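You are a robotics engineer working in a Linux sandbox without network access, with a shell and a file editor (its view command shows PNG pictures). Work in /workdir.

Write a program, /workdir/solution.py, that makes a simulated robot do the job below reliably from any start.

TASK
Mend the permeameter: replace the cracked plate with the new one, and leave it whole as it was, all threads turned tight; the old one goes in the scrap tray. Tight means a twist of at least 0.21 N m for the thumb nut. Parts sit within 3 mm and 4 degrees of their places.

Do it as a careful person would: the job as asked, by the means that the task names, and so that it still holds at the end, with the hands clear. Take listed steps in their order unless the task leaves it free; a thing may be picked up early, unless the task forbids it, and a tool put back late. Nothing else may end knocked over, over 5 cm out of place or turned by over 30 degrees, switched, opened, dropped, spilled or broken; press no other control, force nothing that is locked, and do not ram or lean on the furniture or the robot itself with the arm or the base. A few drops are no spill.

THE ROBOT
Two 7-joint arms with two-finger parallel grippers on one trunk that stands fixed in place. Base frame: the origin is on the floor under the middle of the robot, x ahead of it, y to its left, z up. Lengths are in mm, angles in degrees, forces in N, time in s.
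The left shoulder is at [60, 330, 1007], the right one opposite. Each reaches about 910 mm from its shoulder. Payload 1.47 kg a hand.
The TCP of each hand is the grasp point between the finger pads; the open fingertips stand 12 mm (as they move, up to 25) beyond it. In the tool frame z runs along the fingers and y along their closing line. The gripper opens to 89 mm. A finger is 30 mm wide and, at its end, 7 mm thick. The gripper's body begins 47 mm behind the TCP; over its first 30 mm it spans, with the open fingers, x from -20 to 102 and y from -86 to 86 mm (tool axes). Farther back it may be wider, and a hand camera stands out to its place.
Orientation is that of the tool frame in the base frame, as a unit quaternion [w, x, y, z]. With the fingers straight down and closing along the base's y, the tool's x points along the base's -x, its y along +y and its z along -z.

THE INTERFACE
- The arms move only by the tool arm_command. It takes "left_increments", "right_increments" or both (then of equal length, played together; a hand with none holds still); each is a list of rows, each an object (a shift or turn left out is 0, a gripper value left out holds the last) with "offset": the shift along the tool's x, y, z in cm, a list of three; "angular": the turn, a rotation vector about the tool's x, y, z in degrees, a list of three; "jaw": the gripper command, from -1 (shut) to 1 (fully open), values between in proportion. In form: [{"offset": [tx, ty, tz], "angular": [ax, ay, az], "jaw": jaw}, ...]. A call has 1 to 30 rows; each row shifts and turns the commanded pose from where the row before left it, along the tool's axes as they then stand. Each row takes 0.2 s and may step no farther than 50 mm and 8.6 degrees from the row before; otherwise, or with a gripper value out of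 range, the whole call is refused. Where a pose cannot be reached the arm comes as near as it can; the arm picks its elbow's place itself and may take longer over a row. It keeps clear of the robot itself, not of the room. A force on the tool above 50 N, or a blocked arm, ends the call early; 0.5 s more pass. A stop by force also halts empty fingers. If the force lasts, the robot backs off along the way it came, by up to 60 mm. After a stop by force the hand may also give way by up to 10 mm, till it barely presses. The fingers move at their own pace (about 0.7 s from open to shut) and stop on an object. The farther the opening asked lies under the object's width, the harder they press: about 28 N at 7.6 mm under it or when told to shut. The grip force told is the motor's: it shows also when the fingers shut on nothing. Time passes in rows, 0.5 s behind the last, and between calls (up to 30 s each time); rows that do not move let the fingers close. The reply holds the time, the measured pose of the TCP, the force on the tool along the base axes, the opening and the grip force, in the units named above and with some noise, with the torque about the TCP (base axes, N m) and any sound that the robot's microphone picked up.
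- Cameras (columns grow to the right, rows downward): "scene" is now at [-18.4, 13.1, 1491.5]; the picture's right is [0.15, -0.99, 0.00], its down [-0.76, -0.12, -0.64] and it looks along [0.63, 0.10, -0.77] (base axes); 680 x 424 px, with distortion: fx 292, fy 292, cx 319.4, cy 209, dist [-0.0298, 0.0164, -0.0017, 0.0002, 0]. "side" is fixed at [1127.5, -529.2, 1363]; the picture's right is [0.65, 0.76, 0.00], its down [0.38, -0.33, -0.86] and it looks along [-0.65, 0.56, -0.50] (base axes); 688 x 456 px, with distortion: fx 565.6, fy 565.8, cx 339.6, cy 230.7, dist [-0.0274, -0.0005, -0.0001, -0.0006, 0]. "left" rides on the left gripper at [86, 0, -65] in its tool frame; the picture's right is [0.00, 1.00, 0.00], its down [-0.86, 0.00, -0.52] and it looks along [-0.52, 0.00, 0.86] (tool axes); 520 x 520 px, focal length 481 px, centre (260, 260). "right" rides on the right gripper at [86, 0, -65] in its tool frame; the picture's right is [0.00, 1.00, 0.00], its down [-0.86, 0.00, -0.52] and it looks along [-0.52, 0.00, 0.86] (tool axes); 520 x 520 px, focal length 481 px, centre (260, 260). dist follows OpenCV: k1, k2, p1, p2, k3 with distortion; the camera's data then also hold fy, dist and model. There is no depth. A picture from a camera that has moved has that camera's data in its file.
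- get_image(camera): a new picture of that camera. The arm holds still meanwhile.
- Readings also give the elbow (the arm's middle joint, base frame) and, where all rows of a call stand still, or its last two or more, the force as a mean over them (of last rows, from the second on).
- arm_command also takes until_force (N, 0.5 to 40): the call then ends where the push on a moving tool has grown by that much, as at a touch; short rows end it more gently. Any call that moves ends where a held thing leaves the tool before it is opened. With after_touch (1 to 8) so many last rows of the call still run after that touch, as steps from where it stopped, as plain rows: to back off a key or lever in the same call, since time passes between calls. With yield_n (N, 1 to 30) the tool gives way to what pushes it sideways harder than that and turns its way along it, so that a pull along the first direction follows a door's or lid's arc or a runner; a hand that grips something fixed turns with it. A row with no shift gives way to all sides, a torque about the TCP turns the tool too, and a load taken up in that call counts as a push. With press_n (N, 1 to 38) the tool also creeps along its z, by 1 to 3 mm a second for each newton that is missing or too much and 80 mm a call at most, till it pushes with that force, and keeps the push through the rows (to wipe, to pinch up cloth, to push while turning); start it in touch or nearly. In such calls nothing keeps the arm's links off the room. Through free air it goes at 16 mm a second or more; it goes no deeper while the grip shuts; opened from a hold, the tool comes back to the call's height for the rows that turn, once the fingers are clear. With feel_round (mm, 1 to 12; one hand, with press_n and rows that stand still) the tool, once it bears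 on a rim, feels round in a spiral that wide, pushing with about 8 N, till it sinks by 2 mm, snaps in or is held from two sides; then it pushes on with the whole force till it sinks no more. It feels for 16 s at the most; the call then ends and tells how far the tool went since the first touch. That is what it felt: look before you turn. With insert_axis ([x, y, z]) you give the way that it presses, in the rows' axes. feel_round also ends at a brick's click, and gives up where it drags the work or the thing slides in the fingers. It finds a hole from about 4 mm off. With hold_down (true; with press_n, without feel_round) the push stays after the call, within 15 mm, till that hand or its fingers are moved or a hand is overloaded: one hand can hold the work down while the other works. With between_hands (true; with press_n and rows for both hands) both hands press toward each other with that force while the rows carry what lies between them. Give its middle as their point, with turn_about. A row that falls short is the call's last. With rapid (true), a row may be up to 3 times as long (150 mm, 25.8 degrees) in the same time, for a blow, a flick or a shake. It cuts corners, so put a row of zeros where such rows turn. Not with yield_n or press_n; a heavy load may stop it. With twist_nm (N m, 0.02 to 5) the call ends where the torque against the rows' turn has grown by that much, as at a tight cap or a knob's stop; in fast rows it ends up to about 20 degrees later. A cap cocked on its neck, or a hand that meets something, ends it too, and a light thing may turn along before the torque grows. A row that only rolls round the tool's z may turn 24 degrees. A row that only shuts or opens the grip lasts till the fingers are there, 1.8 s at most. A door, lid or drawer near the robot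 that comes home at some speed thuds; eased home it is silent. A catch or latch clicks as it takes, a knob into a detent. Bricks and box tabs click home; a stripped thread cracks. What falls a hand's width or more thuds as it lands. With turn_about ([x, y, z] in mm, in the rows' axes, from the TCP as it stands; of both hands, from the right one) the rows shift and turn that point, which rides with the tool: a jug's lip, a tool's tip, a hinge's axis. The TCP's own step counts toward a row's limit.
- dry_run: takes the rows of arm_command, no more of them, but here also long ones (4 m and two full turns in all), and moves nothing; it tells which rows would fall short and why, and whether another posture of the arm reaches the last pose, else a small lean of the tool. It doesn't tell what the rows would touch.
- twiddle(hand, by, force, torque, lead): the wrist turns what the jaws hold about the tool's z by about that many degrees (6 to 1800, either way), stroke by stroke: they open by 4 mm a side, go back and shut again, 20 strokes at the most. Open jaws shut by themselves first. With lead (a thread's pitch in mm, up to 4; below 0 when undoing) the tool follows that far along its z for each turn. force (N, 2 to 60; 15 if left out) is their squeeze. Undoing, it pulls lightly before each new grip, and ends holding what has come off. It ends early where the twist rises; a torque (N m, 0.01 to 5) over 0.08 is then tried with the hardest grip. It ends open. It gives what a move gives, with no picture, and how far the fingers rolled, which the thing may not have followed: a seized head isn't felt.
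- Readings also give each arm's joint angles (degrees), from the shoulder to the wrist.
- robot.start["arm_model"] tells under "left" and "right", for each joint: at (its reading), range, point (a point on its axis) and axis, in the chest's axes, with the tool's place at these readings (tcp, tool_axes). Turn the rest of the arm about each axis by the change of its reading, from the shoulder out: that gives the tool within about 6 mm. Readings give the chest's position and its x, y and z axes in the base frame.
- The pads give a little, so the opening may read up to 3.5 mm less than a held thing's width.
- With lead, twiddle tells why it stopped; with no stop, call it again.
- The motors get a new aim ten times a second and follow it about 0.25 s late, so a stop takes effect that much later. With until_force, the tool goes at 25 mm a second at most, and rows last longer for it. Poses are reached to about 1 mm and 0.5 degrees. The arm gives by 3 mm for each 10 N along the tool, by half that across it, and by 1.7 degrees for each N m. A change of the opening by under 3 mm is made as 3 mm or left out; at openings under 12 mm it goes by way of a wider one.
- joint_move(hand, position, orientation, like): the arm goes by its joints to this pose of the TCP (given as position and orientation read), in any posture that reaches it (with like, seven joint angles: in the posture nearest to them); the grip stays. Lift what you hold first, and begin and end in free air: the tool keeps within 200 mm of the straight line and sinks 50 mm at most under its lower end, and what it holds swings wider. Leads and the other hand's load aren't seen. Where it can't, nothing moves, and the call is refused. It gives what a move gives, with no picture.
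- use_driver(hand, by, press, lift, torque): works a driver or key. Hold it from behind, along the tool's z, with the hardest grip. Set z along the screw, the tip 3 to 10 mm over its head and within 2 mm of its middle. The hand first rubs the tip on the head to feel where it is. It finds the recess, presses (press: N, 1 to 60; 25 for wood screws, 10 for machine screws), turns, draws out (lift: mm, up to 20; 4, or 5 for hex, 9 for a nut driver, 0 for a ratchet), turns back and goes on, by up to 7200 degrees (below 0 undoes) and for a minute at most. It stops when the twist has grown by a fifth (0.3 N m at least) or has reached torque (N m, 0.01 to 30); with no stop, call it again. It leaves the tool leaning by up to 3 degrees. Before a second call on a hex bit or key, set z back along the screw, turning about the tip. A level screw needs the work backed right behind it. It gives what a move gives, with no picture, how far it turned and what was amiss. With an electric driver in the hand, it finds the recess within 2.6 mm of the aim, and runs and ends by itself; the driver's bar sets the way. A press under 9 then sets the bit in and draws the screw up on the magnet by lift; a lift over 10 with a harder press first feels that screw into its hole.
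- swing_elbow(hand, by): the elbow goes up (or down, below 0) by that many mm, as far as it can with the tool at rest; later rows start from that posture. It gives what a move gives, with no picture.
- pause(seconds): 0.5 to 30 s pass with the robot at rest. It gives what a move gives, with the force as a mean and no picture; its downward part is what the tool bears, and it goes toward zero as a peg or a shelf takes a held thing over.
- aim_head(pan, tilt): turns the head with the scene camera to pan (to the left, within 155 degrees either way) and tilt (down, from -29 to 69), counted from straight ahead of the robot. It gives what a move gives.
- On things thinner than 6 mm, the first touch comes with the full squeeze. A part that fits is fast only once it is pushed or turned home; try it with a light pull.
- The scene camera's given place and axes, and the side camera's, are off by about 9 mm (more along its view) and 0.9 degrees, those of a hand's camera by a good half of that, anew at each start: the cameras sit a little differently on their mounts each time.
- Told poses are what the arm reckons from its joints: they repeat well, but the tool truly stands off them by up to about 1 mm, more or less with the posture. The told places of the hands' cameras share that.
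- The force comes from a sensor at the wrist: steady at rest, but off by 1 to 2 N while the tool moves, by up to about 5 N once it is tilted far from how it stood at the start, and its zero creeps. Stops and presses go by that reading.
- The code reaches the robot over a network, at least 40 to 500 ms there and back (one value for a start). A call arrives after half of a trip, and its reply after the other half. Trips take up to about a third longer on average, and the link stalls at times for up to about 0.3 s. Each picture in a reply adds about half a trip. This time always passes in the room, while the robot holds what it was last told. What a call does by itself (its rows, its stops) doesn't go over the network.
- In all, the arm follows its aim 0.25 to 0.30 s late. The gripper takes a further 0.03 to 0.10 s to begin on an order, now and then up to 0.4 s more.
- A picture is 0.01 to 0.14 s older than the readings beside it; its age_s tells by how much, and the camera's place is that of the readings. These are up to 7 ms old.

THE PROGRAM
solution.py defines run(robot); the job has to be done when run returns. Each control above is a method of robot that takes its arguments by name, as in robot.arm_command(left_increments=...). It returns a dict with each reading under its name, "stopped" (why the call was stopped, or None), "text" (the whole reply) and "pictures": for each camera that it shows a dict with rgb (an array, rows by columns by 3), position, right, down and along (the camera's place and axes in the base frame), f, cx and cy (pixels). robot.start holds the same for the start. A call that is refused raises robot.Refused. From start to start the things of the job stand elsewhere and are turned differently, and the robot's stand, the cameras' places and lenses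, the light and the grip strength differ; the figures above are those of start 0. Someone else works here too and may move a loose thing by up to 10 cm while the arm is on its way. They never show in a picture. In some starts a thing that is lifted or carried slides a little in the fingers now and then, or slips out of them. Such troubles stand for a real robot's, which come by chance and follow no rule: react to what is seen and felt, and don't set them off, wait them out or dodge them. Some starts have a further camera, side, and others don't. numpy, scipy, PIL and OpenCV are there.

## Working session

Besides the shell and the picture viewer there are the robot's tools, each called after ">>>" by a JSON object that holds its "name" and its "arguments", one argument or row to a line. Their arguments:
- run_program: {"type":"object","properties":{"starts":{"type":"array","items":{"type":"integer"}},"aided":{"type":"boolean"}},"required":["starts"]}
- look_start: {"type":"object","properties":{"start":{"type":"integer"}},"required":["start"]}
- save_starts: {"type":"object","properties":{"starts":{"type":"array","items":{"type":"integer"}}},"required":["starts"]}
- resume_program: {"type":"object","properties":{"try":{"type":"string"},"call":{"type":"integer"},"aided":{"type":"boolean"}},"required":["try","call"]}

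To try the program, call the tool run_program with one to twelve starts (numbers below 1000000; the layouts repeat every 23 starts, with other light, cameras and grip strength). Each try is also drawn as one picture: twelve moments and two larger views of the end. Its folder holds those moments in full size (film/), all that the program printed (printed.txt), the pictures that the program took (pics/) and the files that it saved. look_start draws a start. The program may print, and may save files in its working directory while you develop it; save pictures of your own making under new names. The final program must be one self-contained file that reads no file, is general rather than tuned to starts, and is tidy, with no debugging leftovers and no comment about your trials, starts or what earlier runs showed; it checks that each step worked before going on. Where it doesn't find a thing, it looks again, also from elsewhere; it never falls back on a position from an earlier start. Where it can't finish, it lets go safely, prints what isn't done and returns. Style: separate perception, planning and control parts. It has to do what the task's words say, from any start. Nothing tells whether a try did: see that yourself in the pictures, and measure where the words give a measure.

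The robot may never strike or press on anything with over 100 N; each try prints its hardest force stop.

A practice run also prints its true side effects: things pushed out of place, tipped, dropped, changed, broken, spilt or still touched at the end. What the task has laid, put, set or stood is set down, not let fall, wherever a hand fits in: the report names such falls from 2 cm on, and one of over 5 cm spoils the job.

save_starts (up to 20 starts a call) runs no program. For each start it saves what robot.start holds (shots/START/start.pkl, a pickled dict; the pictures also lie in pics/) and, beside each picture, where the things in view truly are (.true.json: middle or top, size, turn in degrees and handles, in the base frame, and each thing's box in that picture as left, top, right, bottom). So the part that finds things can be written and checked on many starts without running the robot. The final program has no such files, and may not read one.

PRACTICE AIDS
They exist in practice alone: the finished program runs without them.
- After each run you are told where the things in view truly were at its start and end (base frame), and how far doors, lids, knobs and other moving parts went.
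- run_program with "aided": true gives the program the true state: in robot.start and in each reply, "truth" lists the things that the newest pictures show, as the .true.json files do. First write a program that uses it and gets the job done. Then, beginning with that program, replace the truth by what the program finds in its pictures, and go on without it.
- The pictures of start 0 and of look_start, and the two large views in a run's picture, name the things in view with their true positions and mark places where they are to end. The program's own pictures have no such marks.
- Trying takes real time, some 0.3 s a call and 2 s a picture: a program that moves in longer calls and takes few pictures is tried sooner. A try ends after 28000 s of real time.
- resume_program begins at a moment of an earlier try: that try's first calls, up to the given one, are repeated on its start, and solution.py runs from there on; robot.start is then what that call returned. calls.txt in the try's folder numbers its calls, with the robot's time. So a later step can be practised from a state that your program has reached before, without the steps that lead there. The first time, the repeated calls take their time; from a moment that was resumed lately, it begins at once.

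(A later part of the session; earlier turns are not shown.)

```bash
cd /workdir; cat src/p4_plan.py
```

```text
# ======================================================================
# PLANNING
# ======================================================================

TRAVEL_HEIGHT = 172.0       # of the empty hand over the bench: it then clears the cell
CARRY_HEIGHT = 35.0         # of a held part: it clears the tray, and has not far to fall should it slip
CARRY_STEP = 37.0           # the longest row with a held part; near the bench they are a third of that
ROLLS = (180, 160, 200, 140, 220, 120, 240, 100, 260, 80, 280, 60, 300)     # at 180 the hand's camera points outward
LEANS = tuple(range(0, 34, 2))
DETOURS = (0, 45, -45, 90, -90, 140, -140)
GATE = 85.0                 # how far to the side a part has left the cell
NEAREST_REACH = 380.0       # from the shoulder
LEAST_SLACK = -14.0         # as much as leaning the hand makes up for at a nut
MOST_SLACK = 350.0          # with more, the arm is cramped
MAP_STEP = 4.0


def azimuth(side, point):
    return bearing(point - SHOULDER[side])


def slack(side, tool):
    """How far the arm is from its full stretch at this pose."""
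    axis = tool[:3, 2]
    arm = tool[:3, 3] - WRIST_BACK * axis - SHOULDER[side]
    along = arm @ axis
    return ARM_LENGTH - np.hypot(along, np.linalg.norm(arm - along * axis) - WRIST_ASIDE)


def in_reach(side, tool, pivot):
    """The pose, leaned outward about a point by as much as the arm needs to reach it."""
    for _ in range(40):
        if slack(side, tool) < 5:
            tool = turned_about(tool, pivot, lean_toward(azimuth(side, pivot), 1.0))
    return tool


def raised_to(side, tool, z):
    tool = at_height(tool, z)
    return in_reach(side, tool, tool[:3, 3])


def aloft(side, tool, level):
    """The pose, raised to travel over a bench at this level."""
    return raised_to(side, tool, max(level + TRAVEL_HEIGHT, tool[2, 3]))


def backed_off(tool):
    return tool @ pose(-35 * UP)


def rest_pose(side, roll):
    """Up and to the side, out of the other arm's way and of the head's view."""
    point = SHOULDER[side] + [270, np.copysign(100, SHOULDER[side][1]), 113]
    return tool_pose(point, azimuth(side, point) + np.clip(roll, 60, 300))


def way(side, roll, corners, step, turn):
    """Poses along straight legs, turning the way round that keeps the wrist, now at this roll, off its limit."""
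    tools = [corners[0]]
    for start, end in zip(corners, corners[1:]):
        (yaw0, swing0), (yaw1, swing1) = yaw_and_swing(start), yaw_and_swing(end)
        now, then = azimuth(side, start[:3, 3]) + roll, azimuth(side, end[:3, 3])
        yaw0, yaw1 = now + wrap(yaw0 - now), then + (yaw1 - then) % 360
        shift = end[:3, 3] - start[:3, 3]
        if abs(wrap(yaw1 - yaw0)) < 3 and np.linalg.norm(shift[:2]) < 10:
            yaw1 = yaw0 + wrap(yaw1 - yaw0)
        count = int(max(np.linalg.norm(shift) / step, np.hypot(yaw1 - yaw0, np.linalg.norm(swing1 - swing0)) / turn)) + 1
        tools += [tool_pose(start[:3, 3] + t * shift, yaw0 + t * (yaw1 - yaw0), swing0 + t * (swing1 - swing0))
                  for t in np.arange(1, count + 1) / count]
        roll = yaw1 - then
    return tools


def stride(a, b):
    """The level way from one pose to another, or the way that takes as long as their turn."""
    return max(span(a[:3, 3], b[:3, 3]), abs(wrap(yaw_of(a) - yaw_of(b))) * CARRY_STEP / 8, 1.0)


def view_pose(side, target, level, distance, roll, pitch=0.0, aside=0.0):
    """A pose from which the hand's camera looks at a point, or a little aside of it; None if there is none."""
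    yaw = azimuth(side, target) + roll
    turn = tool_pose((0, 0, 0), yaw, lean_toward(yaw, pitch))
    for away in np.arange(distance, distance + 130, 10):
        tool = in_reach(side, shifted(turn, target - apply(turn @ CAMERA, [aside, 0, away])), target)
        if tool[2, 3] > level + TRAVEL_HEIGHT - 10:
            return tool if slack(side, tool) >= 5 and tilt_of(tool) < 36 else None
    return None


def views_all_round(side, target, level, backward):
    views = [(220, 50, 0, 30), (190, 115, 12, -30), (230, 180, -8, 0), (190, 245, 12, 30), (220, 310, -8, -30)]
    return [view_pose(side, target, level, *view) for view in views[::-1 if backward else 1]]


def nominal_hold(part, lean=0.0):
    """The part's pose in the tool's axes, when gripped with the fingers leaning about their closing line."""
    tool, tip = tool_pose((0, 0, 0), 0.0, lean_toward(180, lean)), fingertip(part.width)
    pinch, lowest = apply(tool, [[-min(0.4 * lean, 8), 0, tip], [-15, 0, tip]])
    return inverse(shifted(tool, [-pinch[0], 0, part.tips - lowest[2]]))


def waist_hold(part, lean, aside, depth):
    """The hold with the fingers leaning by any angle, their tips this far beyond the part's waist."""
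    return pose([-aside, 0, fingertip(part.width) - depth], tool_pose((0, 0, 0), 0.0, lean_toward(180, lean))[:3, :3].T) @ pose(-part.waist * UP)


def tipped(part, held, lean):
    """The hold with which a part is leaned more or less than it was gripped, its lowest edge on the floor."""
    foot = min(part.all_round.prisms, key=lambda prism: prism.low).outline[:, 0].max()
    return held @ inverse(turned_about(np.eye(4), [np.copysign(foot, lean), 0, 0], lean_toward(180, lean)))


def tool_for(side, held, point, roll):
    """The tool's pose when the part that it holds stands at a point."""
    return upright(point, azimuth(side, point) + roll) @ inverse(held)


def tool_over(side, part, held, point, yaw):
    """As `tool_for`, but by the hand's yaw; at the arm's full stretch, hand and part lean a little."""
    return in_reach(side, upright(point, yaw) @ inverse(held), point + (part.tips + 6) * UP)


def rolls_along(side, place):
    """The rolls at which the pads are parallel to a thing's long side, the easiest first."""
    roll = (yaw_of(place) - azimuth(side, place[:3, 3])) % 180
    return sorted((r for r in (roll, roll + 180) if 40 <= r <= 320), key=lambda r: abs(r - 180))


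def lean_needed(side, part, point):
    fits = (lean for lean in LEANS if slack(side, tool_for(side, nominal_hold(part, lean), point, 180)) >= 7)
    return next(fits, np.inf)


def nut_slack(side, cell):
    """The arm's slack where it has to lift the farther nut straight off its post."""
    return min(slack(side, tool_pose(apply(cell, [x, 0, POST_TOP + 35]), 0.0)) for x in (-POST_X, POST_X))


def drawn_near(side, cell):
    """The place to which the cell has to be slid for this arm to work on it."""
    while nut_slack(side, cell) < 3:
        cell = shifted(cell, -direction(azimuth(side, cell[:3, 3])))
    return cell


def gaps(points, solids):
    """How far each point is from the solids, given as (pose, prisms), or from the room below them."""
    least = np.full(len(points), np.inf)
    for place, prisms in solids:
        local = apply(inverse(place), points)
        for normals, offsets in (prism.faces for prism in prisms):
            least = np.minimum(least, (local @ normals[:-1].T - offsets[:-1]).max(1))
    return least


class Bench:
    """What is known of the bench and of the things on it."""

    def __init__(self):
        self.nuts = [Part("thumb nut", NUT, 31, 3.0, 11.0, (x, 0, 93), POST_TOP) for x in (POST_X, -POST_X)]
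        self.head = Part("head", HEAD, 32, 12.5, 16.0, (0, 0, 71), POST_TOP - HEAD_DISC_TOP)
        self.ring = Part("soil ring", RING, 54, 16.0, 20.0, (0, 0, 31), PIN_TOP)
        self.old_plate = Part("cracked plate", OLD_PLATE, 54, 0.5, 4.5, (0, 0, GASKET_TOP), PIN_TOP)
        self.new_plate = Part("new plate", NEW_PLATE, 54, 0.5, 4.5, (0, 0, GASKET_TOP), PIN_TOP)
        self.tray = Part("scrap tray", TRAY)
        self.stack = [self.old_plate, self.ring, self.head, *self.nuts]     # what is on the base, from the bottom up
        self.loose = [self.new_plate, self.tray]                            # what stands on the bench
        self.cell = Part("cell", cell_shape(self.stack, untouched=True))
        self.level = USUAL_BENCH_HEIGHT
        self.grid = None
        self.room = self.inland = self.headroom = None      # maps of the distance to anything, to the edge, and to unknown things

    def seat_of(self, part):
        return self.cell.place @ pose(part.seat)

    def in_tray(self, point):
        return self.tray.place is not None and bool(np.all(np.abs(apply(inverse(self.tray.place), point)[:2]) < [55, 38]))

    def standing(self, part, place):
        """The pose, brought to the height of the bench or of the tray's floor."""
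        return at_height(place, self.level + TRAY_FLOOR * (part is not self.tray and self.in_tray(place[:3, 3])))

    def stands(self, part, place):
        return tilt_of(place) < 6 and abs(place[2, 3] - self.standing(part, place)[2, 3]) < 4

    def others(self, *but):
        return [(part.place, TRAY_WALLS if part is self.tray else part.shape.prisms)
                for part in self.loose if part not in but and part.place is not None]

    def solids(self, *but):
        return [(self.cell.place, CELL_BULK)] + self.others(*but)

    def cell_solid(self):
        return self.cell.place, cell_shape(self.stack).prisms

    def screens(self, sought):
        """The things that are high enough to hide something."""
        return self.others(sought, self.old_plate, self.new_plate, *self.nuts)

    def may_stand(self, part, point):
        """A thing can't stand within the cell, and one nut is not to be taken for the other."""
        twins = [(other.place, other.shape.prisms) for other in self.loose if other is not part and other.shape is part.shape]
        return part is self.cell or gaps(point[None], twins + [self.cell_solid()])[0] > 5

    def chart(self, close_ups, overview):
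        """Map the bare top, and whatever else stands on it, from pictures taken round the cell."""
        self.grid = level_grid(self.cell.place[:3, 3], 560, MAP_STEP, self.level)
        apart = gaps(self.grid.reshape(-1, 3), self.solids()).reshape(self.grid.shape[:2])
        start = (apart > 15) & (np.linalg.norm(self.grid - self.cell.place[:3, 3], axis=2) < 110)
        for picture in (*close_ups, overview):
            picture.screens += [(self.cell.place, self.cell.shape.prisms)] + self.others()
        near = sum(plain_votes(picture, self.grid, start) for picture in close_ups)
        votes = near + 0.5 * plain_votes(overview, self.grid, start)
        bare = (votes > 0) & ndimage.binary_dilation(near > 0, iterations=3)
        strange = ndimage.binary_opening((votes < 0) & (apart > 35) & np.maximum.accumulate(bare, axis=1), iterations=7)
        top = cv2.fillConvexPoly(np.zeros(bare.shape, np.uint8), cv2.convexHull(cv2.findNonZero(np.uint8(bare | (apart < 20)))), 1)
        self.room, self.inland = (ndimage.distance_transform_edt(area) * MAP_STEP for area in (bare, top))
        self.headroom = (ndimage.distance_transform_edt(~strange) - ndimage.distance_transform_edt(strange)) * MAP_STEP

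    def read(self, layer, points):
        cells = (points[:, :2] - self.grid[0, 0, :2]) / MAP_STEP
        return ndimage.map_coordinates(layer, cells.T[::-1], order=1)

    def rule_out(self, point):
        self.room = np.minimum(self.room, np.maximum(np.linalg.norm(self.grid - point, axis=2) - 30, 0))

    def clearance(self, tool, part, solids):
        """Room round the open hand. Unknown things are taken to rise steeply; they count against a pose but don't forbid it."""
        points = apply(tool, hand_points(part.opening))
        unknown = np.min(self.read(self.headroom, points) + 0.5 * (points[:, 2] - self.level))
        return min(gaps(points, solids).min(), max(unknown, 1.0))

    def plan_reach(self, side, part, holds, point, rolls, solids):
        """The first hold and pose in reach with room for the hand, else the roomiest; None if there is none."""
        best, most = None, 0.0
        for held, roll in itertools.product(holds, rolls):
            tool = tool_for(side, held, point, roll)
            room = self.clearance(tool, part, solids) if slack(side, tool) >= 6 else 0.0
            if room >= 8:
                return held, tool
            if room > most:
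                best, most = (held, tool), room
        return best

    def plan_grip(self, side, part, leans):
        rolls = rolls_along(side, part.place) if part.shape is HEAD else ROLLS
        return self.plan_reach(side, part, [nominal_hold(part, lean) for lean in leans], part.place[:3, 3], rolls, self.solids(part))

    def plan_scrap(self, side, held):
        point = apply(self.tray.place, TRAY_FLOOR * UP)
        return self.plan_reach(side, self.old_plate, [tipped(self.old_plate, held, lean) for lean in LEANS[:8]], point, ROLLS, self.solids())

    def plan_rescue(self, side, part, place):
        """How to grip a part that lies or leans, and the hold with which to set it down; None if this hand can't.

        Where the hand would have to lean too far, the part is set down tipped, so little that it drops onto its foot.
        Should both its ends look alike, the top is taken to be the one that points away from where it fell.
        """
        places = [place]
        if part.shape not in (NUT, HEAD):
            places.append(turned_about(place, apply(place, part.waist * UP), 180 * place[:3, 0]))
        onward = UP + 0.5 * direction(bearing(apply(place, part.waist * UP) - part.place[:3, 3]))
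        solids = [self.cell_solid(), (upright((0, 0, self.level)), [Prism(rectangle(4000, 4000), -1, 0)])] + self.others(part)
        spins, opened, shut = range(0, 360, 180 if part.shape is HEAD else 10), hand_points(part.opening), hand_points(part.width)
        for place in sorted(places, key=lambda p: -p[:3, 2] @ onward):
            plans = []
            for lean, spin, aside, depth in itertools.product(range(0, 91, 15), spins, (0, 7, -7), (9, 5, 2)):
                held = waist_hold(part, lean, aside, depth)
                tool = place @ upright((0, 0, 0), spin) @ inverse(held)
                roll = (yaw_and_swing(tool)[0] - azimuth(side, tool[:3, 3])) % 360
                if tool[2, 2] > -0.72 or not 45 < roll < 315 or slack(side, tool) < 8 or slack(side, backed_off(tool)) < 0:
                    continue
                own = gaps(apply(tool, opened), [(place, part.shape.prisms)]).min()
                room = gaps(np.vstack([apply(tool, shut), apply(tool, opened), apply(backed_off(tool), opened)]), solids).min()
                if min(own, room) > 1.4:
                    merit = min(room, 5) + depth / 3 - abs(aside) / 7 - lean / 20 - tilt_of(tool) / 30 - abs(tool[2, 1]) * 3
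                    plans.append((merit, tipped(part, held, -max(lean - 30, 0) / 2), tool))
            if plans:
                return max(plans, key=lambda plan: plan[0])[1:]
        return None

    def plan_cell(self, side, part, point, held=None):
        """In the cell the fingers pass between the pins, across the line of the posts."""
        yaw = azimuth(side, self.cell.place[:3, 3]) + rolls_along(side, self.cell.place)[0]
        return tool_over(side, part, nominal_hold(part) if held is None else held, point, yaw)

    def gates(self, part, points):
        """By way of where a part gets from the cell to each point: one that can stay low passes between the posts."""
        side = np.sign(apply(inverse(self.cell.place), points)[..., 1:2])
        return self.cell.place[:3, 3] + GATE * (part.entry == PIN_TOP) * side * self.cell.place[:3, 1]

    def lane(self, part, point):
        """The strips of bench that a part passes over between the cell and a point."""
        gate, width = self.gates(part, point), 2 * np.linalg.norm(part.shape.face, axis=1).max()
        return [(upright((gate + end) / 2, bearing(end - gate)), [Prism(rectangle(span(gate, end) + width / 2, width), 0, 1)])
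                for end in (self.cell.place[:3, 3], point)]

    def plan_parking(self, side, part, held, taker):
        """A pose at which to set a held part down, if possible out of the way of the parts that leave the cell after it."""
        spots, lanes = [], []
        for later in self.stack:
            if later is self.old_plate:
                lanes += self.lane(later, self.tray.place[:3, 3]) + self.lane(later, self.new_plate.place[:3, 3])
            elif not later.thin and (plan := self.free_place(side, later, nominal_hold(later), side, spots, lanes)):
                spots.append((plan[0] @ nominal_hold(later), later.shape.prisms))
                lanes += self.lane(later, plan[1])
        plans = (self.free_place(side, part, held, taker, *kept) for kept in ((spots, lanes), (spots, []), ([], [])))
        return next(filter(None, plans), None)

    def free_place(self, side, part, held, taker, spots, lanes):
        """The tool's pose and the point for a part on bare top, where the taker's arm can grip it from straight above.

        Places that both arms reach are kept for handing the plates over.
        """
        points = self.grid[::2, ::2][self.room[::2, ::2] > 25]
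        gates = self.gates(part, points)
        far = {name: np.linalg.norm(points[:, :2] - shoulder[:2], axis=1) for name, shoulder in SHOULDER.items()}
        solids, rim = self.solids(part) + spots, face_points(part.shape.face, 1.0, [1])
        radius, size = np.linalg.norm(rim, axis=1).min(), np.linalg.norm(rim, axis=1).max()
        cost = np.linalg.norm(points - gates, axis=1)
        if part is self.new_plate:
            cost += np.linalg.norm(points - part.place[:3, 3], axis=1)
        else:
            shared = np.maximum(*far.values())
            cost += np.maximum(760 - shared if taker == side else 3 * (shared - 680), 0)
        cost += 40 * sum(gaps(gates + share * (points - gates), self.others(part)) < size + 8 for share in np.arange(0.1, 1, 0.15))
        holds = [tipped(part, held, lean) for lean in LEANS[:5]] if part.thin else [held]
        for apart, margin in ((40, 30), (30, 20), (20, 10)):
            good = (gaps(points, solids) > radius + apart) & (self.read(self.room, points) > radius + margin)
            good &= (far[taker] > NEAREST_REACH) & (far[taker] < 700) & (far[side] < 800) & (gaps(points, lanes) > radius + 8)
            for hold, point in itertools.product(holds, points[good][np.argsort(cost[good])]):
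                for roll in ROLLS[:9]:
                    tool = tool_for(side, hold, point, roll)
                    outline = apply(upright(point, azimuth(side, point) + roll), rim)
                    if (12 <= slack(side, tool) <= MOST_SLACK and self.read(self.room, outline).min() >= margin and gaps(outline, lanes).min() >= 8
                            and gaps(outline, solids).min() >= apart and self.clearance(tool, part, solids) >= apart / 2):
                        return tool, point
        return None

    def lowest_safe(self, points):
        """How low each point may be as it passes over the bench."""
        height = np.clip(2 * (8 - self.read(self.headroom, points)), CARRY_HEIGHT, TRAVEL_HEIGHT)
        for place, prisms in [self.cell_solid()] + self.others():
            local = apply(inverse(place), points)
            for prism in prisms:
                normals, offsets = prism.faces
                over = (local @ normals[:-2].T - offsets[:-2]).max(1) < 14
                height[over] = np.maximum(height[over], prism.high + 9)
        return self.level + height

    def hazard(self, side, part, points):
        """How bad it is to carry a part over each point: should it slip, it is to land flat on the bench."""
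        points = points * [1, 1, 0] + self.level * UP
        cramped = np.linalg.norm(points[:, :2] - SHOULDER[side][:2], axis=1) < NEAREST_REACH - 70
        return 1.0 * (gaps(points, self.others(part)) < 12) + 3.0 * ((self.read(self.inland, points) < 15) | cramped)

    def exits(self, tool):
        """Where a part may be taken first, if it is on the cell: nowhere, out to either side, or out over the nearer end."""
        outward, across = (tool - self.cell.place)[:3, 3] * [1, 1, 0], GATE * self.cell.place[:3, 1]
        on_cell = np.linalg.norm(outward) < POST_X + 12
        return [shifted(tool, on_cell * shift) for shift in (0 * UP, across, -across, outward)]

    def plan_carry(self, side, roll, part, held, start, goal):
        """A low way for a held part, round other things and, if that is lower, between the posts; it ends over the goal."""
        underside = apply(held, np.vstack([face_points(prism.outline, prism.low, (1, 0.5)) for prism in part.shape.prisms]))
        points = np.vstack([underside, hand_points(part.width)])
        best, least = None, np.inf
        for (first, last), detour in itertools.product(zip(self.exits(start), self.exits(goal)), DETOURS):
            tools = way(side, roll, [start, first, last, goal], 12.0, 6.0)
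            legs = [len(way(side, roll, leg, 12.0, 6.0)) - 1 for leg in ([start, first], [last, goal])]
            bulge = np.pad(np.sin(np.linspace(0, np.pi, len(tools) - sum(legs))), legs)
            aside = detour * direction(bearing((last - first)[:3, 3]) + 90)
            tools = [shifted(tool, share * aside) for tool, share in zip(tools, bulge)]
            for _ in range(2):
                swept = np.vstack([apply(tool, points) for tool in tools])
                lifts = (self.lowest_safe(swept) - swept[:, 2]).reshape(len(tools), -1).max(1)
                heights = ndimage.maximum_filter1d(lifts + [tool[2, 3] for tool in tools], 3)
                tools = [raised_to(side, tool, z) for tool, z in zip(tools, heights)]
            cost = sum(stride(a, b) * (1 + 16 * self.hazard(side, part, apply(b, underside)).max()
                                       + (((b @ held)[2, 3] - self.level) / 23) ** 2 + tilt_of(b @ held) / 3) for a, b in zip(tools, tools[1:]))
            if cost < least:
                best, least = tools, cost
        kept = best[:1]
        for tool, after in zip(best[1:], best[2:]):
            low = (tool @ held)[2, 3] < self.level + CARRY_HEIGHT + 10
            if low or stride(kept[-1], after) > CARRY_STEP or np.ptp([each[2, 3] for each in (kept[-1], tool, after)]) > 2:
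                kept.append(tool)
        return kept + best[-1:]
```

```bash
cd /workdir; cat src/p5_control.py
```

```text
# ======================================================================
# CONTROL
# ======================================================================

TOUCH = 3.5         # N
SNUG = 0.08         # N m
TIGHT = 0.4         # N m, nearly twice what is asked
UNDO = 0.8          # N m


class Mishap(Exception):
    """A step did not go as it should; it can be tried again."""


class OutOfReach(Mishap):
    """The arm fell short of a pose."""


def rows_through(tools, step):
    """The rows that lead from the first pose through the others."""
    rows = []
    for here, there in zip(tools, tools[1:]):
        change = inverse(here) @ there
        shift, turn = change[:3, 3], rotvec(change[:3, :3])
        count = int(max(np.linalg.norm(shift) / step, np.linalg.norm(turn) / 8.4)) + 1
        rows += [{"offset": (rot(-k * turn / count) @ shift / count / 10).tolist(), "angular": (turn / count).tolist()} for k in range(count)]
    return rows


class Link:
    """The robot, with its latest readings."""

    def __init__(self, robot):
        self.robot, self.readings = robot, robot.start

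    def call(self, name, **arguments):
        try:
            self.readings = getattr(self.robot, name)(**arguments)
        except self.robot.Refused as refusal:
            raise Mishap(f"the robot refused: {refusal}") from refusal
        return self.readings

    def picture(self, camera):
        return self.robot.get_image(camera=camera)["pictures"][camera]

    def look_from_head(self, pan):
        self.call("aim_head", pan=pan, tilt=48)
        return Picture(self.picture("scene"))


class Hand:
    """One arm with its gripper and camera. `load` is the part in its fingers and `held` that part's pose there."""

    def __init__(self, link, side, bench):
        self.link, self.side, self.bench = link, side, bench
        self.aim, self.resting, self.strained = self.pose, False, False
        self.posture = [*self.read("joint angles")[:6].tolist(), 0.0]
        self.mount, self.cast, self.calibrated = np.eye(4), None, False
        self.load, self.held = None, None

    def read(self, name):
        return np.array(self.link.readings[f"{self.side}_{name}"], float)

    @property
    def pose(self):
        w, x, y, z = self.read("orientation")
        return pose(self.read("position"), Rotation.from_quat([x, y, z, w]).as_matrix())

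    @property
    def roll(self):
        return 180 + self.read("joint angles")[6] * (1 if self.side == "left" else -1)

    @property
    def opening(self):
        return float(self.read("grip_width"))

    def grips(self, part):
        return part.width - 5 < self.opening < part.width + 3 and self.read("gripper_force") > 5

    def play(self, rows, **options):
        """Run the rows; tells why they were stopped, if they were."""
        self.resting = False
        for first in range(0, len(rows), 30):
            batch = rows[first:first + 30]
            reply = self.link.call("arm_command", **{f"{self.side}_increments": batch}, **options)
            short = "out of reach" in reply["text"]
            for row in batch:
                self.aim = self.aim @ pose(10 * np.array(row.get("offset", [0, 0, 0])), rot(row.get("angular", [0, 0, 0])))
            if reply["stopped"] or short or "press_n" in options:
                self.aim = self.pose
            if self.load and not self.grips(self.load):
                lost = self.let_go()
                raise Mishap(f"the {lost.name} slipped out of the fingers")
            if short:
                self.strained = True
                raise OutOfReach("a pose was out of reach")
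            if reply["stopped"]:
                return reply["stopped"]
        return None

    def follow(self, tools, step):
        stopped = self.play(rows_through([self.aim, *tools], step))
        if stopped:
            raise Mishap(f"the arm was stopped: {stopped}")

    def move(self, target, step=30.0):
        self.follow(way(self.side, self.roll, [self.aim, target], step, 8.0)[1:], step)

    def carry(self, goal):
        self.follow(self.bench.plan_carry(self.side, self.roll, self.load, self.held, self.aim, goal), CARRY_STEP)

    def feel(self, target, step=1.0, force=TOUCH):
        """Move toward a pose; tells whether something was touched on the way."""
        return self.play(rows_through(way(self.side, self.roll, [self.aim, target], step, 8.0), step), until_force=force) is not None

    def approach(self, target):
        if self.feel(target, 4.0, TOUCH + 1.5):
            raise Mishap("something is in the hand's way")

    def trim(self, target):
        """Take out most of what the arm has fallen short of a pose."""
        for _ in range(4):
            self.play([{}])
            error = inverse(self.pose) @ target
            shift, turn = error[:3, 3], rotvec(error[:3, :3])
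            if np.linalg.norm(shift[:2]) < 0.45 and abs(shift[2]) < 1.0 and np.linalg.norm(turn) < 0.5:
                break
            self.move(self.aim @ pose(0.6 * shift, rot(0.6 * turn)))
        self.aim = target

    def rise(self):
        if self.aim[2, 3] < self.bench.level + TRAVEL_HEIGHT - 12:
            self.move(aloft(self.side, self.aim, self.bench.level), 20.0)

    def hover(self, target):
        if self.strained:
            self.unwind()
        self.rise()
        self.move(aloft(self.side, target, self.bench.level))

    def rest(self):
        if not self.resting:
            self.hover(rest_pose(self.side, self.roll))
            self.resting = True

    def unwind(self):
        """An arm that has fallen short may have run into a joint's limit: lift it, and give it back its first posture."""
        self.aim = self.pose
        with suppress(OutOfReach):
            self.move(raised_to(self.side, self.aim, max(self.aim[2, 3], self.bench.level + TRAVEL_HEIGHT + 120)), 20.0)
        if self.pose[2, 3] > self.bench.level + TRAVEL_HEIGHT + 45:
            tool = rest_pose(self.side, 180)
            with suppress(Mishap):
                self.link.call("joint_move", hand=self.side, position=tool[:3, 3].tolist(), like=self.posture,
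                               orientation=np.roll(Rotation.from_matrix(tool[:3, :3]).as_quat(), 1).tolist())
        self.aim, self.strained = self.pose, False

    def jaws(self, opening):
        self.play([{"jaw": float(np.clip(2 * opening / WIDE_OPEN - 1, -1, 1))}])

    def shut_on(self, part):
        self.jaws(part.width - 15)
        if not self.grips(part):
            raise Mishap(f"the fingers closed to {self.opening:.0f} mm, not on the {part.name}")

    def let_go(self):
        """Open the fingers; the part is then thought to stand where it was held."""
        part, self.load = self.load, None
        place = self.pose @ self.held
        part.place = self.bench.standing(part, upright(place[:3, 3], yaw_of(place)))
        self.bench.loose.append(part)
        self.jaws(part.opening)
        return part

    def look(self):
        """A picture from the hand at rest. The aim is also drawn to the measured pose, from which stops and presses part it."""
        self.play([{}])
        self.aim = shifted(self.aim, 0.5 * (self.pose - self.aim)[:3, 3])
        picture = Picture(self.link.picture(self.side), self.pose[:3, 3], self.opening, self.mount, self.cast)
        self.cast = picture.cast
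        return picture

    def check_hold(self):
        """See how the part sits in the fingers; tells how far it has slid aside or outward from how it was thought to."""
        before, seen = self.held, find_in_hand(self.look(), self.load.shape, self.held)
        self.held = before if seen is None else seen
        aside, _, outward = (self.held - before)[:3, 3]
        return np.hypot(aside, max(outward, 0))

    def touch_down(self, tool, margin):
        """Come down gently on what should be met at this pose; tells how far above it that was."""
        self.approach(shifted(tool, margin * UP))
        if not self.feel(shifted(tool, -(margin + 3) * UP)):
            raise Mishap("there was nothing to be felt below")
        self.play([{}])
        self.aim = self.pose
        return self.aim[2, 3] - tool[2, 3]

    def put_down(self, tool):
        """Lower the held part till it stands, and leave it there."""
        if self.touch_down(tool, 11.0) > 8:
            raise Mishap(f"the {self.load.name} came down on something")
        self.let_go()
        self.move(shifted(self.aim, 20 * UP), 8.0)
        self.rise()

    def ease_in(self, tool):
        """Lower the held part along its guides; tells whether it has come down to this pose.

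        If it catches, it is pressed lightly, and then felt round. A part that slides in the fingers ends a little early.
        """
        if not self.feel(shifted(tool, -4 * UP), 1.3):
            return False
        for allowance, options in ((3.0, {}), (6.0, {"feel_round": 3})):
            if self.pose[2, 3] > tool[2, 3] + allowance:
                self.play([{}] * 10, press_n=8, **options)
        return self.pose[2, 3] < tool[2, 3] + 6.0

    def grasp(self, part, tool, floor):
        """Grip a part from above. A thin one is gripped at a height felt from the floor beside it."""
        if part.thin:
            low = part.tips - floor + (fingertip(part.width) - fingertip(part.opening)) * abs(tool[2, 2])
            error = self.touch_down(shifted(tool, -low * UP), 5.0)
            if error > 4:
                raise Mishap(f"the fingers came down on something beside the {part.name}")
            tool = shifted(tool, error * UP)
            self.move(tool)
        else:
            self.approach(tool)
        self.shut_on(part)

    def twiddle(self, nut, seat, by, torque):
        """Turn a nut on the post over its seat; tells why that ended early, if it did."""
        calls, raised = int(np.ceil(abs(by) / 900)), nut.place[2, 3] - seat[2]
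        for _ in range(calls):
            point = seat + np.clip(raised, 0, THREAD_TRAVEL) * UP
            tool = tool_over(self.side, nut, nominal_hold(nut), point, yaw_and_swing(self.aim)[0])
            self.move(tool)
            self.trim(tool)
            reply = self.link.call("twiddle", hand=self.side, by=float(by / calls), force=15 if by > 0 else 25, torque=torque,
                                   lead=float(np.copysign(PITCH, by)))
            self.aim = self.pose
            if reply["stopped"]:
                return reply["stopped"]
            raised -= reply["fingers rolled"] / 360 * PITCH
        return ""
```

```bash
cd /workdir; cat src/p6_job.py
```

```text
# ======================================================================
# THE JOB
# ======================================================================

TRIES = 6
LOOSE = 1.3     # how far over the head the nuts stand before they are tightened


class Job:
    """The steps of the repair. Each goes by what is seen, so that it can be begun again after a mishap."""

    def __init__(self, robot):
        self.link, self.bench = Link(robot), Bench()
        self.hands = {side: Hand(self.link, side, self.bench) for side in SHOULDER}
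        self.main = self.active = self.hands["left"]    # the hand that works on the cell, and the one now at work

    def steps(self):
        bench = self.bench
        return ([("find the cell, the new plate and the scrap tray", self.survey, ()),
                 ("slide the cell within reach", self.draw_near, ())]
                + [(f"take off the {part.name}", self.take_off, (part,)) for part in (*bench.nuts, bench.head, bench.ring)]
                + [("put the cracked plate in the scrap tray", self.scrap, (bench.old_plate,))]
                + [(f"put on the {part.name}", self.put_on, (part,)) for part in (bench.new_plate, bench.ring, bench.head, *bench.nuts)]
                + [("tighten the thumb nuts", self.clamp, ())])

    def attempt(self, step, *parts):
        for done in range(TRIES):
            try:
                if done:
                    self.recover(*parts)
                step(*parts)
                return True
            except Mishap as mishap:
                print(f"  {mishap}")
        return False

    def recover(self, part=None):
        """Empty the hand, and see whether the part has ended up on the cell or on the bench."""
        hand = self.active
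        hand.aim = hand.pose
        if not hand.load and hand.read("gripper_force") > 5:
            hand.jaws(hand.opening + 14)
        if hand.strained:
            hand.unwind()
        if hand.load:
            hand.check_hold()
            self.park(hand)
        hand.rise()
        if part and (part in self.bench.stack or span(part.place[:3, 3], self.bench.cell.place[:3, 3]) < SEARCH_REACH):
            self.inspect(part)
        if part in self.bench.loose:
            self.retrieve(part)

    def stand_down(self):
        self.attempt(self.recover)
        for hand in self.hands.values():
            self.attempt(hand.rest)

    def use(self, hand):
        if hand is not self.active:
            self.active.rest()
            self.active = hand
        return hand

    def hand_for(self, part, point):
        """The hand to work at a point: the main one, unless the other has to lean much less."""
        return min(self.hands.values(), key=lambda hand: (lean_needed(hand.side, part, point) + 10 * (hand is not self.main),
                                                          span(point, SHOULDER[hand.side])))

    # ------------------------------------------------------------------ looking

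    def clues(self, part):
        """Rough places for a thing: where it was, then from the head's camera, then from high over the bench."""
        bench, middle = self.bench, np.array([650.0, 0.0, self.bench.level])
        if part.place is not None:
            yield part.place
        for pan in (0, 25, -25):
            self.active.rest()
            picture = self.link.look_from_head(pan)
            picture.screens += bench.screens(part)
            yield from (place for _, place in blobs(picture, part.shape, bench.level, middle, 500))
        for side, heading in itertools.product(SHOULDER, (-20, 10, -45)):
            point = at_height(pose(SHOULDER[side] + 650 * direction(heading if side == "left" else -heading)), bench.level)[:3, 3]
            for picture in self.views(self.hands[side], [view_pose(side, point, bench.level, 400, 180)], part):
                yield from (place for _, place in blobs(picture, part.shape, bench.level, point, 300))

    def look_for(self, hand, sought):
        """A picture in which the other known things are marked."""
        picture = hand.look()
        picture.screens += self.bench.screens(sought)
        if sought is not self.bench.cell:
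            picture.screens.append(self.bench.cell_solid())
        return picture

    def views(self, hand, tools, sought):
        """Pictures from those of the poses that the arm reaches."""
        for tool in (tool for tool in tools if tool is not None):
            try:
                self.use(hand).hover(tool)
            except OutOfReach:
                continue
            yield self.look_for(hand, sought)

    def sight(self, hand, picture, part, expected):
        """Note where the picture shows a thing on the bench; tells whether it does."""
        bench, depth = self.bench, 0.3 if hand.calibrated else 12
        place = find(picture, part.shape, bench.standing(part, expected), SEARCH_REACH, depth, lambda point: bench.may_stand(part, point))
        if place is not None:
            part.place = bench.standing(part, place)
        return place is not None

    def search(self, part, dropped=False):
        """Note where a thing stands. One that may have been dropped is seen from all round; if it has fallen over, gives its pose."""
        for clue in self.clues(part):
            point = apply(at_height(clue, self.bench.level), part.shape.level * UP)
            outlooks = ((320, 180), (380, 120), (380, 240)) if clue is part.place else ((300, 180),)
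            tools = {hand: [view_pose(side, point, self.bench.level, *outlook) for outlook in outlooks] for side, hand in self.hands.items()}
            hand = min(tools, key=lambda h: (tools[h][0] is None, span(point, SHOULDER[h.side]) - 200 * h.calibrated))
            pictures = self.views(hand, tools[hand], part)
            if dropped:
                pictures = [*pictures, *self.views(hand, views_all_round(hand.side, point, self.bench.level, hand.roll > 180), part)]
                place = find_fallen(pictures, part, point - part.shape.level * UP) if pictures else None
                if place is not None and not self.bench.stands(part, place):
                    return place
            if any(self.sight(hand, picture, part, clue) for picture in pictures):
                return None
        raise Mishap(f"the {part.name} is nowhere to be seen")

    def calibrate(self, hand, part):
        """Find how the camera sits on the hand, by looking at a thing from all round; gives the pictures."""
        pictures, places, hand.mount = [], [], np.eye(4)
        tools = views_all_round(hand.side, apply(part.place, part.shape.level * UP), self.bench.level, hand.roll > 180)
        for picture in self.views(hand, tools, part):
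            place = find(picture, part.shape, part.place, 60, 12)
            if place is not None:
                pictures.append(picture)
                places.append(place)
        fit = calibrate(pictures, places, part.shape) if len(pictures) >= 3 else None
        if fit is None or fit.support < 0.75:
            self.search(part)
            raise Mishap(f"the views of the {part.name} did not agree")
        hand.mount, part.place, hand.calibrated = fit.mount, fit.place, True
        return pictures

    def correct_height(self, hand, part, error):
        """What the camera took for a thing's height was low by this much; so the camera sits higher on the hand."""
        hand.mount = inverse(CAMERA) @ shifted(CAMERA @ hand.mount, [0, 0, -error])
        part.place = shifted(part.place, error * UP)

    def over_seat(self, part):
        """Hover over a part's seat and take the cell's place anew; gives the picture."""
        bench, hand = self.bench, self.use(self.main)
        others = [p for p in bench.stack if p is not part]
        stacks = [others + [part], others][::1 if part in bench.stack else -1]
        for _ in range(3):
            hand.hover(bench.plan_cell(hand.side, part, bench.seat_of(part)[:3, 3]))
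            hand.jaws(part.opening)
            picture = hand.look()
            picture.screens += bench.screens(part)
            before, place = bench.cell.place, find_cell(picture, stacks, bench.cell.place)
            if place is None:
                bench.cell.shape = cell_shape(stacks[0])
                self.search(bench.cell)
                self.use(hand)
            else:
                bench.cell.place = at_height(place, bench.level)
            if place is not None and span(place[:3, 3], before[:3, 3]) < 15:
                picture.screens.append((bench.cell.place, cell_shape(others).prisms))
                return picture
        raise Mishap("the cell could not be made out")

    def inspect(self, part):
        """See whether a part is on the cell, and note it; tells whether it sits in its seat."""
        bench, picture = self.bench, self.over_seat(part)
        place = find_on_cell(picture, part, bench.seat_of(part))
        here, there = (bench.loose, bench.stack) if place is None else (bench.stack, bench.loose)
        if part in there:
            there.remove(part)
            here.append(part)
        if place is None:
            part.place = bench.cell.place if part.place is None else part.place
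            return False
        part.place, error = place, inverse(bench.seat_of(part)) @ place
        return np.linalg.norm(error[:2, 3]) < 2.2 and abs(error[2, 3]) < 2.2 and tilt_of(error) < 3

    def height_of(self, nut):
        """How far a nut is seen to stand over its seat."""
        self.inspect(nut)
        if nut not in self.bench.stack:
            raise Mishap("the thumb nut is not on its post")
        return nut.place[2, 3] - self.bench.seat_of(nut)[2, 3]

    # ------------------------------------------------------------------ moving things about the bench

    def line_up(self, hand, part, leans):
        """Bring the hand close over a part on the bench, looking at it from high up and again from there; gives hold and pose."""
        looks = 0
        for _ in range(7):
            plan = self.bench.plan_grip(hand.side, part, leans)
            if plan is None:
                raise Mishap(f"the {part.name} lies where this hand can't grip it")
            if looks == 2:
                return plan
            self.use(hand).hover(plan[1])
            if looks:
                hand.move(shifted(plan[1], 55 * UP), 20.0)
            before = part.place
            if self.sight(hand, self.look_for(hand, part), part, before):
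                looks = looks + 1 if span(before[:3, 3], part.place[:3, 3]) < (30, 6)[looks] else 0
            else:
                self.search(part)
                looks = int(looks == 0 and span(before[:3, 3], part.place[:3, 3]) < 30)
        raise Mishap(f"the {part.name} does not stay where it is seen")

    def pick(self, hand, part, leans):
        """Grip a part on the bench, lift it a little and see that it is held well."""
        if not hand.calibrated:
            self.calibrate(hand, part)
            self.correct_height(hand, part, self.bench.standing(part, part.place)[2, 3] - part.place[2, 3])
        hand.jaws(part.opening)
        held, tool = self.line_up(hand, part, leans)
        hand.grasp(part, tool, 0.0)
        self.bench.loose.remove(part)
        hand.load, hand.held, gripped = part, held, hand.aim
        hand.move(shifted(gripped, 12 * UP), 4.0)
        if hand.check_hold() > 3:
            hand.put_down(gripped)
            raise Mishap(f"the {part.name} was not held well")

    def park(self, hand, taker=None):
        plan = self.bench.plan_parking(hand.side, hand.load, hand.held, (taker or hand).side)
        if plan is None:
            raise Mishap(f"there is no room to put the {hand.load.name} down")
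        try:
            hand.carry(plan[0])
            hand.put_down(plan[0])
        except Mishap:
            self.bench.rule_out(plan[1])
            raise

    def stand_up(self, part, place):
        """Grip a part as it lies or leans, and set it down upright."""
        plans = {hand: self.bench.plan_rescue(hand.side, part, place) for hand in (self.active, *self.hands.values())}
        hand = next((hand for hand, plan in plans.items() if plan), None)
        if hand is None:
            raise Mishap(f"the {part.name} has fallen where no hand can grip it")
        held, tool = plans[hand]
        self.use(hand).hover(backed_off(tool))
        hand.jaws(part.opening)
        hand.approach(backed_off(tool))
        hand.approach(tool)
        hand.shut_on(part)
        self.bench.loose.remove(part)
        hand.load, hand.held = part, held
        hand.move(raised_to(hand.side, tool, tool[2, 3] + 20), 4.0)
        self.park(hand, self.main)

    def retrieve(self, part):
        """Find a part after a mishap, and stand it up if need be."""
        for _ in range(4):
            place = self.search(part, dropped=True)
            if place is None:
                return
            print(f"  the {part.name} has fallen over")
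            self.stand_up(part, place)
        raise Mishap(f"the {part.name} does not stay upright")

    def fetch(self, hand, part, leans):
        """Get a part from the bench into this hand; one that is too far for that is first put down nearer."""
        if self.bench.plan_grip(hand.side, part, leans) is None:
            helper = self.use(self.hand_for(part, part.place[:3, 3]))
            self.pick(helper, part, LEANS)
            self.park(helper, hand)
        self.pick(self.use(hand), part, leans)

    # ------------------------------------------------------------------ work on the cell

    def grip_on_cell(self, part):
        """The pose in which to grip a part where it was last seen on the cell."""
        return self.bench.plan_cell(self.main.side, part, part.place[:3, 3])

    def slide(self, goal):
        """Slide the whole cell by the bar of its head, taking a little of its weight."""
        bench, hand = self.bench, self.main
        if not self.inspect(bench.head):
            raise Mishap("the head is not in its seat")
        hand.grasp(bench.head, self.grip_on_cell(bench.head), 0.0)
        end = goal @ inverse(bench.cell.place) @ hand.aim
        hand.move(shifted(hand.aim, 2.5 * UP), 1.0)
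        hand.move(shifted(end, 2.5 * UP), 2.0)
        for _ in range(3):
            hand.move(shifted(hand.aim, 0.7 * (end - hand.pose)[:3, 3] * [1, 1, 0]), 1.0)
        hand.move(at_height(hand.aim, end[2, 3]), 1.0)
        hand.jaws(bench.head.opening)
        bench.cell.place = goal
        self.inspect(bench.head)

    def turn(self, nut, by, torque):
        """Turn a nut that has just been looked at; tells why that ended early, if it did."""
        self.main.approach(self.grip_on_cell(nut))
        return self.main.twiddle(nut, self.bench.seat_of(nut)[:3, 3], by, torque)

    def take_out(self, part):
        """Lift a part off the cell, straight up till it is clear of what guides it."""
        bench, hand = self.bench, self.main
        self.inspect(part)
        if part not in bench.stack:
            raise Mishap(f"the {part.name} is not on the cell")
        if part.shape is not NUT:
            hand.grasp(part, self.grip_on_cell(part), bench.level + BASE_TOP - part.place[2, 3])
        elif "come off" in self.turn(part, -4500, UNDO):
            hand.shut_on(part)
        else:
            raise Mishap("the thumb nut has not come off its thread")
        gripped = hand.aim
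        clear = bench.level + part.entry + 9 + nominal_hold(part)[2, 3]
        if hand.feel(raised_to(hand.side, gripped, max(clear, gripped[2, 3])), 2.0, 10.0) and hand.grips(part):
            hand.move(gripped, 2.0)
            raise Mishap(f"the {part.name} sticks")
        bench.stack.remove(part)
        hand.load, hand.held = part, nominal_hold(part)
        hand.check_hold()

    def insert(self, part):
        """Lower the held part into its seat; a nut only as far as the start of its thread."""
        bench, hand = self.bench, self.main
        seat = shifted(bench.seat_of(part), THREAD_TRAVEL * UP * (part.shape is NUT))
        entry = at_height(seat, bench.level + part.entry + 4)
        hand.carry(bench.plan_cell(hand.side, part, entry[:3, 3], hand.held))
        hand.check_hold()
        if tilt_of(hand.held) > 2:
            raise Mishap(f"the {part.name} sits askew in the fingers")
        above = bench.plan_cell(hand.side, part, entry[:3, 3], hand.held)
        hand.approach(above)
        hand.trim(above)
        if not hand.ease_in(shifted(above, (seat - entry)[:3, 3])):
            hand.feel(above, 2.0, 10.0)
            raise Mishap(f"the {part.name} does not go down into its seat")
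        bench.loose.remove(hand.let_go())
        bench.stack.append(part)
        part.place = seat

    def settle(self, part):
        """Tells whether a part sits in its seat; a nut is first turned till it stands just clear of the head."""
        if part.shape is not NUT:
            return self.inspect(part)
        for _ in range(7):
            excess = self.height_of(part) - LOOSE
            if abs(excess) < 0.8:
                return True
            self.turn(part, 360 * excess / PITCH, SNUG if excess > 0 else UNDO)
        return False

    def tighten(self, nut, torque):
        """Turn a nut till a fresh grip no longer moves it. Hard turns are kept short, or they might wind the cell round."""
        for _ in range(6):
            self.height_of(nut)
            if "torque asked" in self.turn(nut, 150 if torque > SNUG else 900, torque) and self.link.readings["fingers rolled"] < 60:
                return
        raise Mishap("a thumb nut has not become tight")

    # ------------------------------------------------------------------ the steps

    def survey(self):
        bench, cell = self.bench, self.bench.cell
        for hand in self.hands.values():
            if not hand.resting:
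                hand.move(aloft(hand.side, hand.aim, SHOULDER[hand.side][2] - 80))
                hand.rest()
        overview, middle = self.link.look_from_head(0), np.array([650.0, 0.0, bench.level])
        rough = {part: next(iter(blobs(overview, part.shape, bench.level, middle, 500)), (0, None)) for part in (cell, *bench.loose)}
        if cell.place is None:
            cell.place = rough[cell][1]
            self.search(cell)
        self.main = max(self.hands.values(), key=lambda hand: nut_slack(hand.side, cell.place))
        hand = self.use(self.main)
        hand.jaws(WIDE_OPEN)
        pictures = self.calibrate(hand, cell)
        hand.jaws(bench.head.opening)
        tool = bench.plan_cell(hand.side, bench.head, apply(cell.place, bench.head.seat))
        tool = at_height(tool, cell.place[2, 3] + bench.head.seat[2] + HEAD_DISC_TOP + fingertip(hand.opening))
        hand.hover(tool)
        error = hand.touch_down(tool, 6.0)
        hand.rise()
        if abs(error) > 4.5:
            raise Mishap("the cell is not as high as it seemed")
        self.correct_height(hand, cell, error)
        bench.level = cell.place[2, 3]
        for picture in pictures:
            picture.camera = picture.told @ hand.mount
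        if rough[cell][1] is not None and span(rough[cell][1][:3, 3], cell.place[:3, 3]) < 80:
            overview.camera = overview.told = shifted(overview.camera, cell.place[:3, 3] - rough[cell][1][:3, 3])
        for part in bench.loose:
            found = [find_whole(picture, part.shape, cell.place, 400) for picture in pictures]
            found += [place for score, place in blobs(overview, part.shape, bench.level, middle, 500, 1) if score > 0.6]
            part.place = next((at_height(place, bench.level) for place in found if place is not None), None)
            if part.place is None:
                self.search(part)
        bench.chart(pictures, overview)

    def draw_near(self):
        if nut_slack(self.main.side, self.bench.cell.place) < LEAST_SLACK:
            self.slide(drawn_near(self.main.side, self.bench.cell.place))
            if nut_slack(self.main.side, self.bench.cell.place) < LEAST_SLACK:
                raise Mishap("the cell is still too far off")

    def take_off(self, part):
        if part in self.bench.stack:
            self.take_out(part)
            self.park(self.main)

    def scrap(self, plate):
        bench = self.bench
        self.search(bench.tray)
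        if plate in bench.stack or not bench.in_tray(plate.place[:3, 3]):
            point = bench.tray.place[:3, 3]
            hand = self.hand_for(plate, point)
            lean = lean_needed(hand.side, plate, point)
            if plate in bench.stack:
                self.take_out(plate)
                if hand is not self.main or lean > 12:
                    self.park(self.main, hand)
            if not hand.load:
                self.fetch(hand, plate, [angle for angle in LEANS if angle >= min(lean, LEANS[-1])])
            plan = bench.plan_scrap(hand.side, hand.held)
            if plan is None:
                raise Mishap("the scrap tray is out of this hand's reach")
            hand.carry(plan[1])
            hand.put_down(plan[1])
            self.search(bench.tray)
            self.search(plate)
        if not bench.in_tray(plate.place[:3, 3]):
            raise Mishap("the cracked plate is not in the scrap tray")
        bench.loose.remove(plate)

    def put_on(self, part):
        if part in self.bench.stack:
            if self.settle(part):
                return
            self.take_off(part)
        self.over_seat(part)
        self.fetch(self.main, part, [0])
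        self.insert(part)
        if not self.settle(part):
            raise Mishap(f"the {part.name} does not sit in its seat")

    def clamp(self):
        """Tighten the nuts by turns, since one tightened alone tips the head and jams the other."""
        first, second = sorted(self.bench.nuts, key=lambda nut: nut.place[2, 3])
        self.put_on(first)
        self.put_on(second)
        self.tighten(second, SNUG)
        self.height_of(second)
        self.turn(second, -120, UNDO)
        self.tighten(first, SNUG)
        for nut in (second, first) * 2:
            self.tighten(nut, TIGHT)
        if max(abs(self.height_of(nut)) for nut in (first, second)) > 1.8:
            raise Mishap("the head is not clamped level")


def run(robot):
    job = Job(robot)
    steps = job.steps()
    while steps:
        what, step, parts = steps[0]
        print(what)
        if not job.attempt(step, *parts):
            break
        steps.pop(0)
    job.stand_down()
    print("Not done: " + "; ".join(what for what, _, _ in steps) if steps else "The permeameter is mended.")
```

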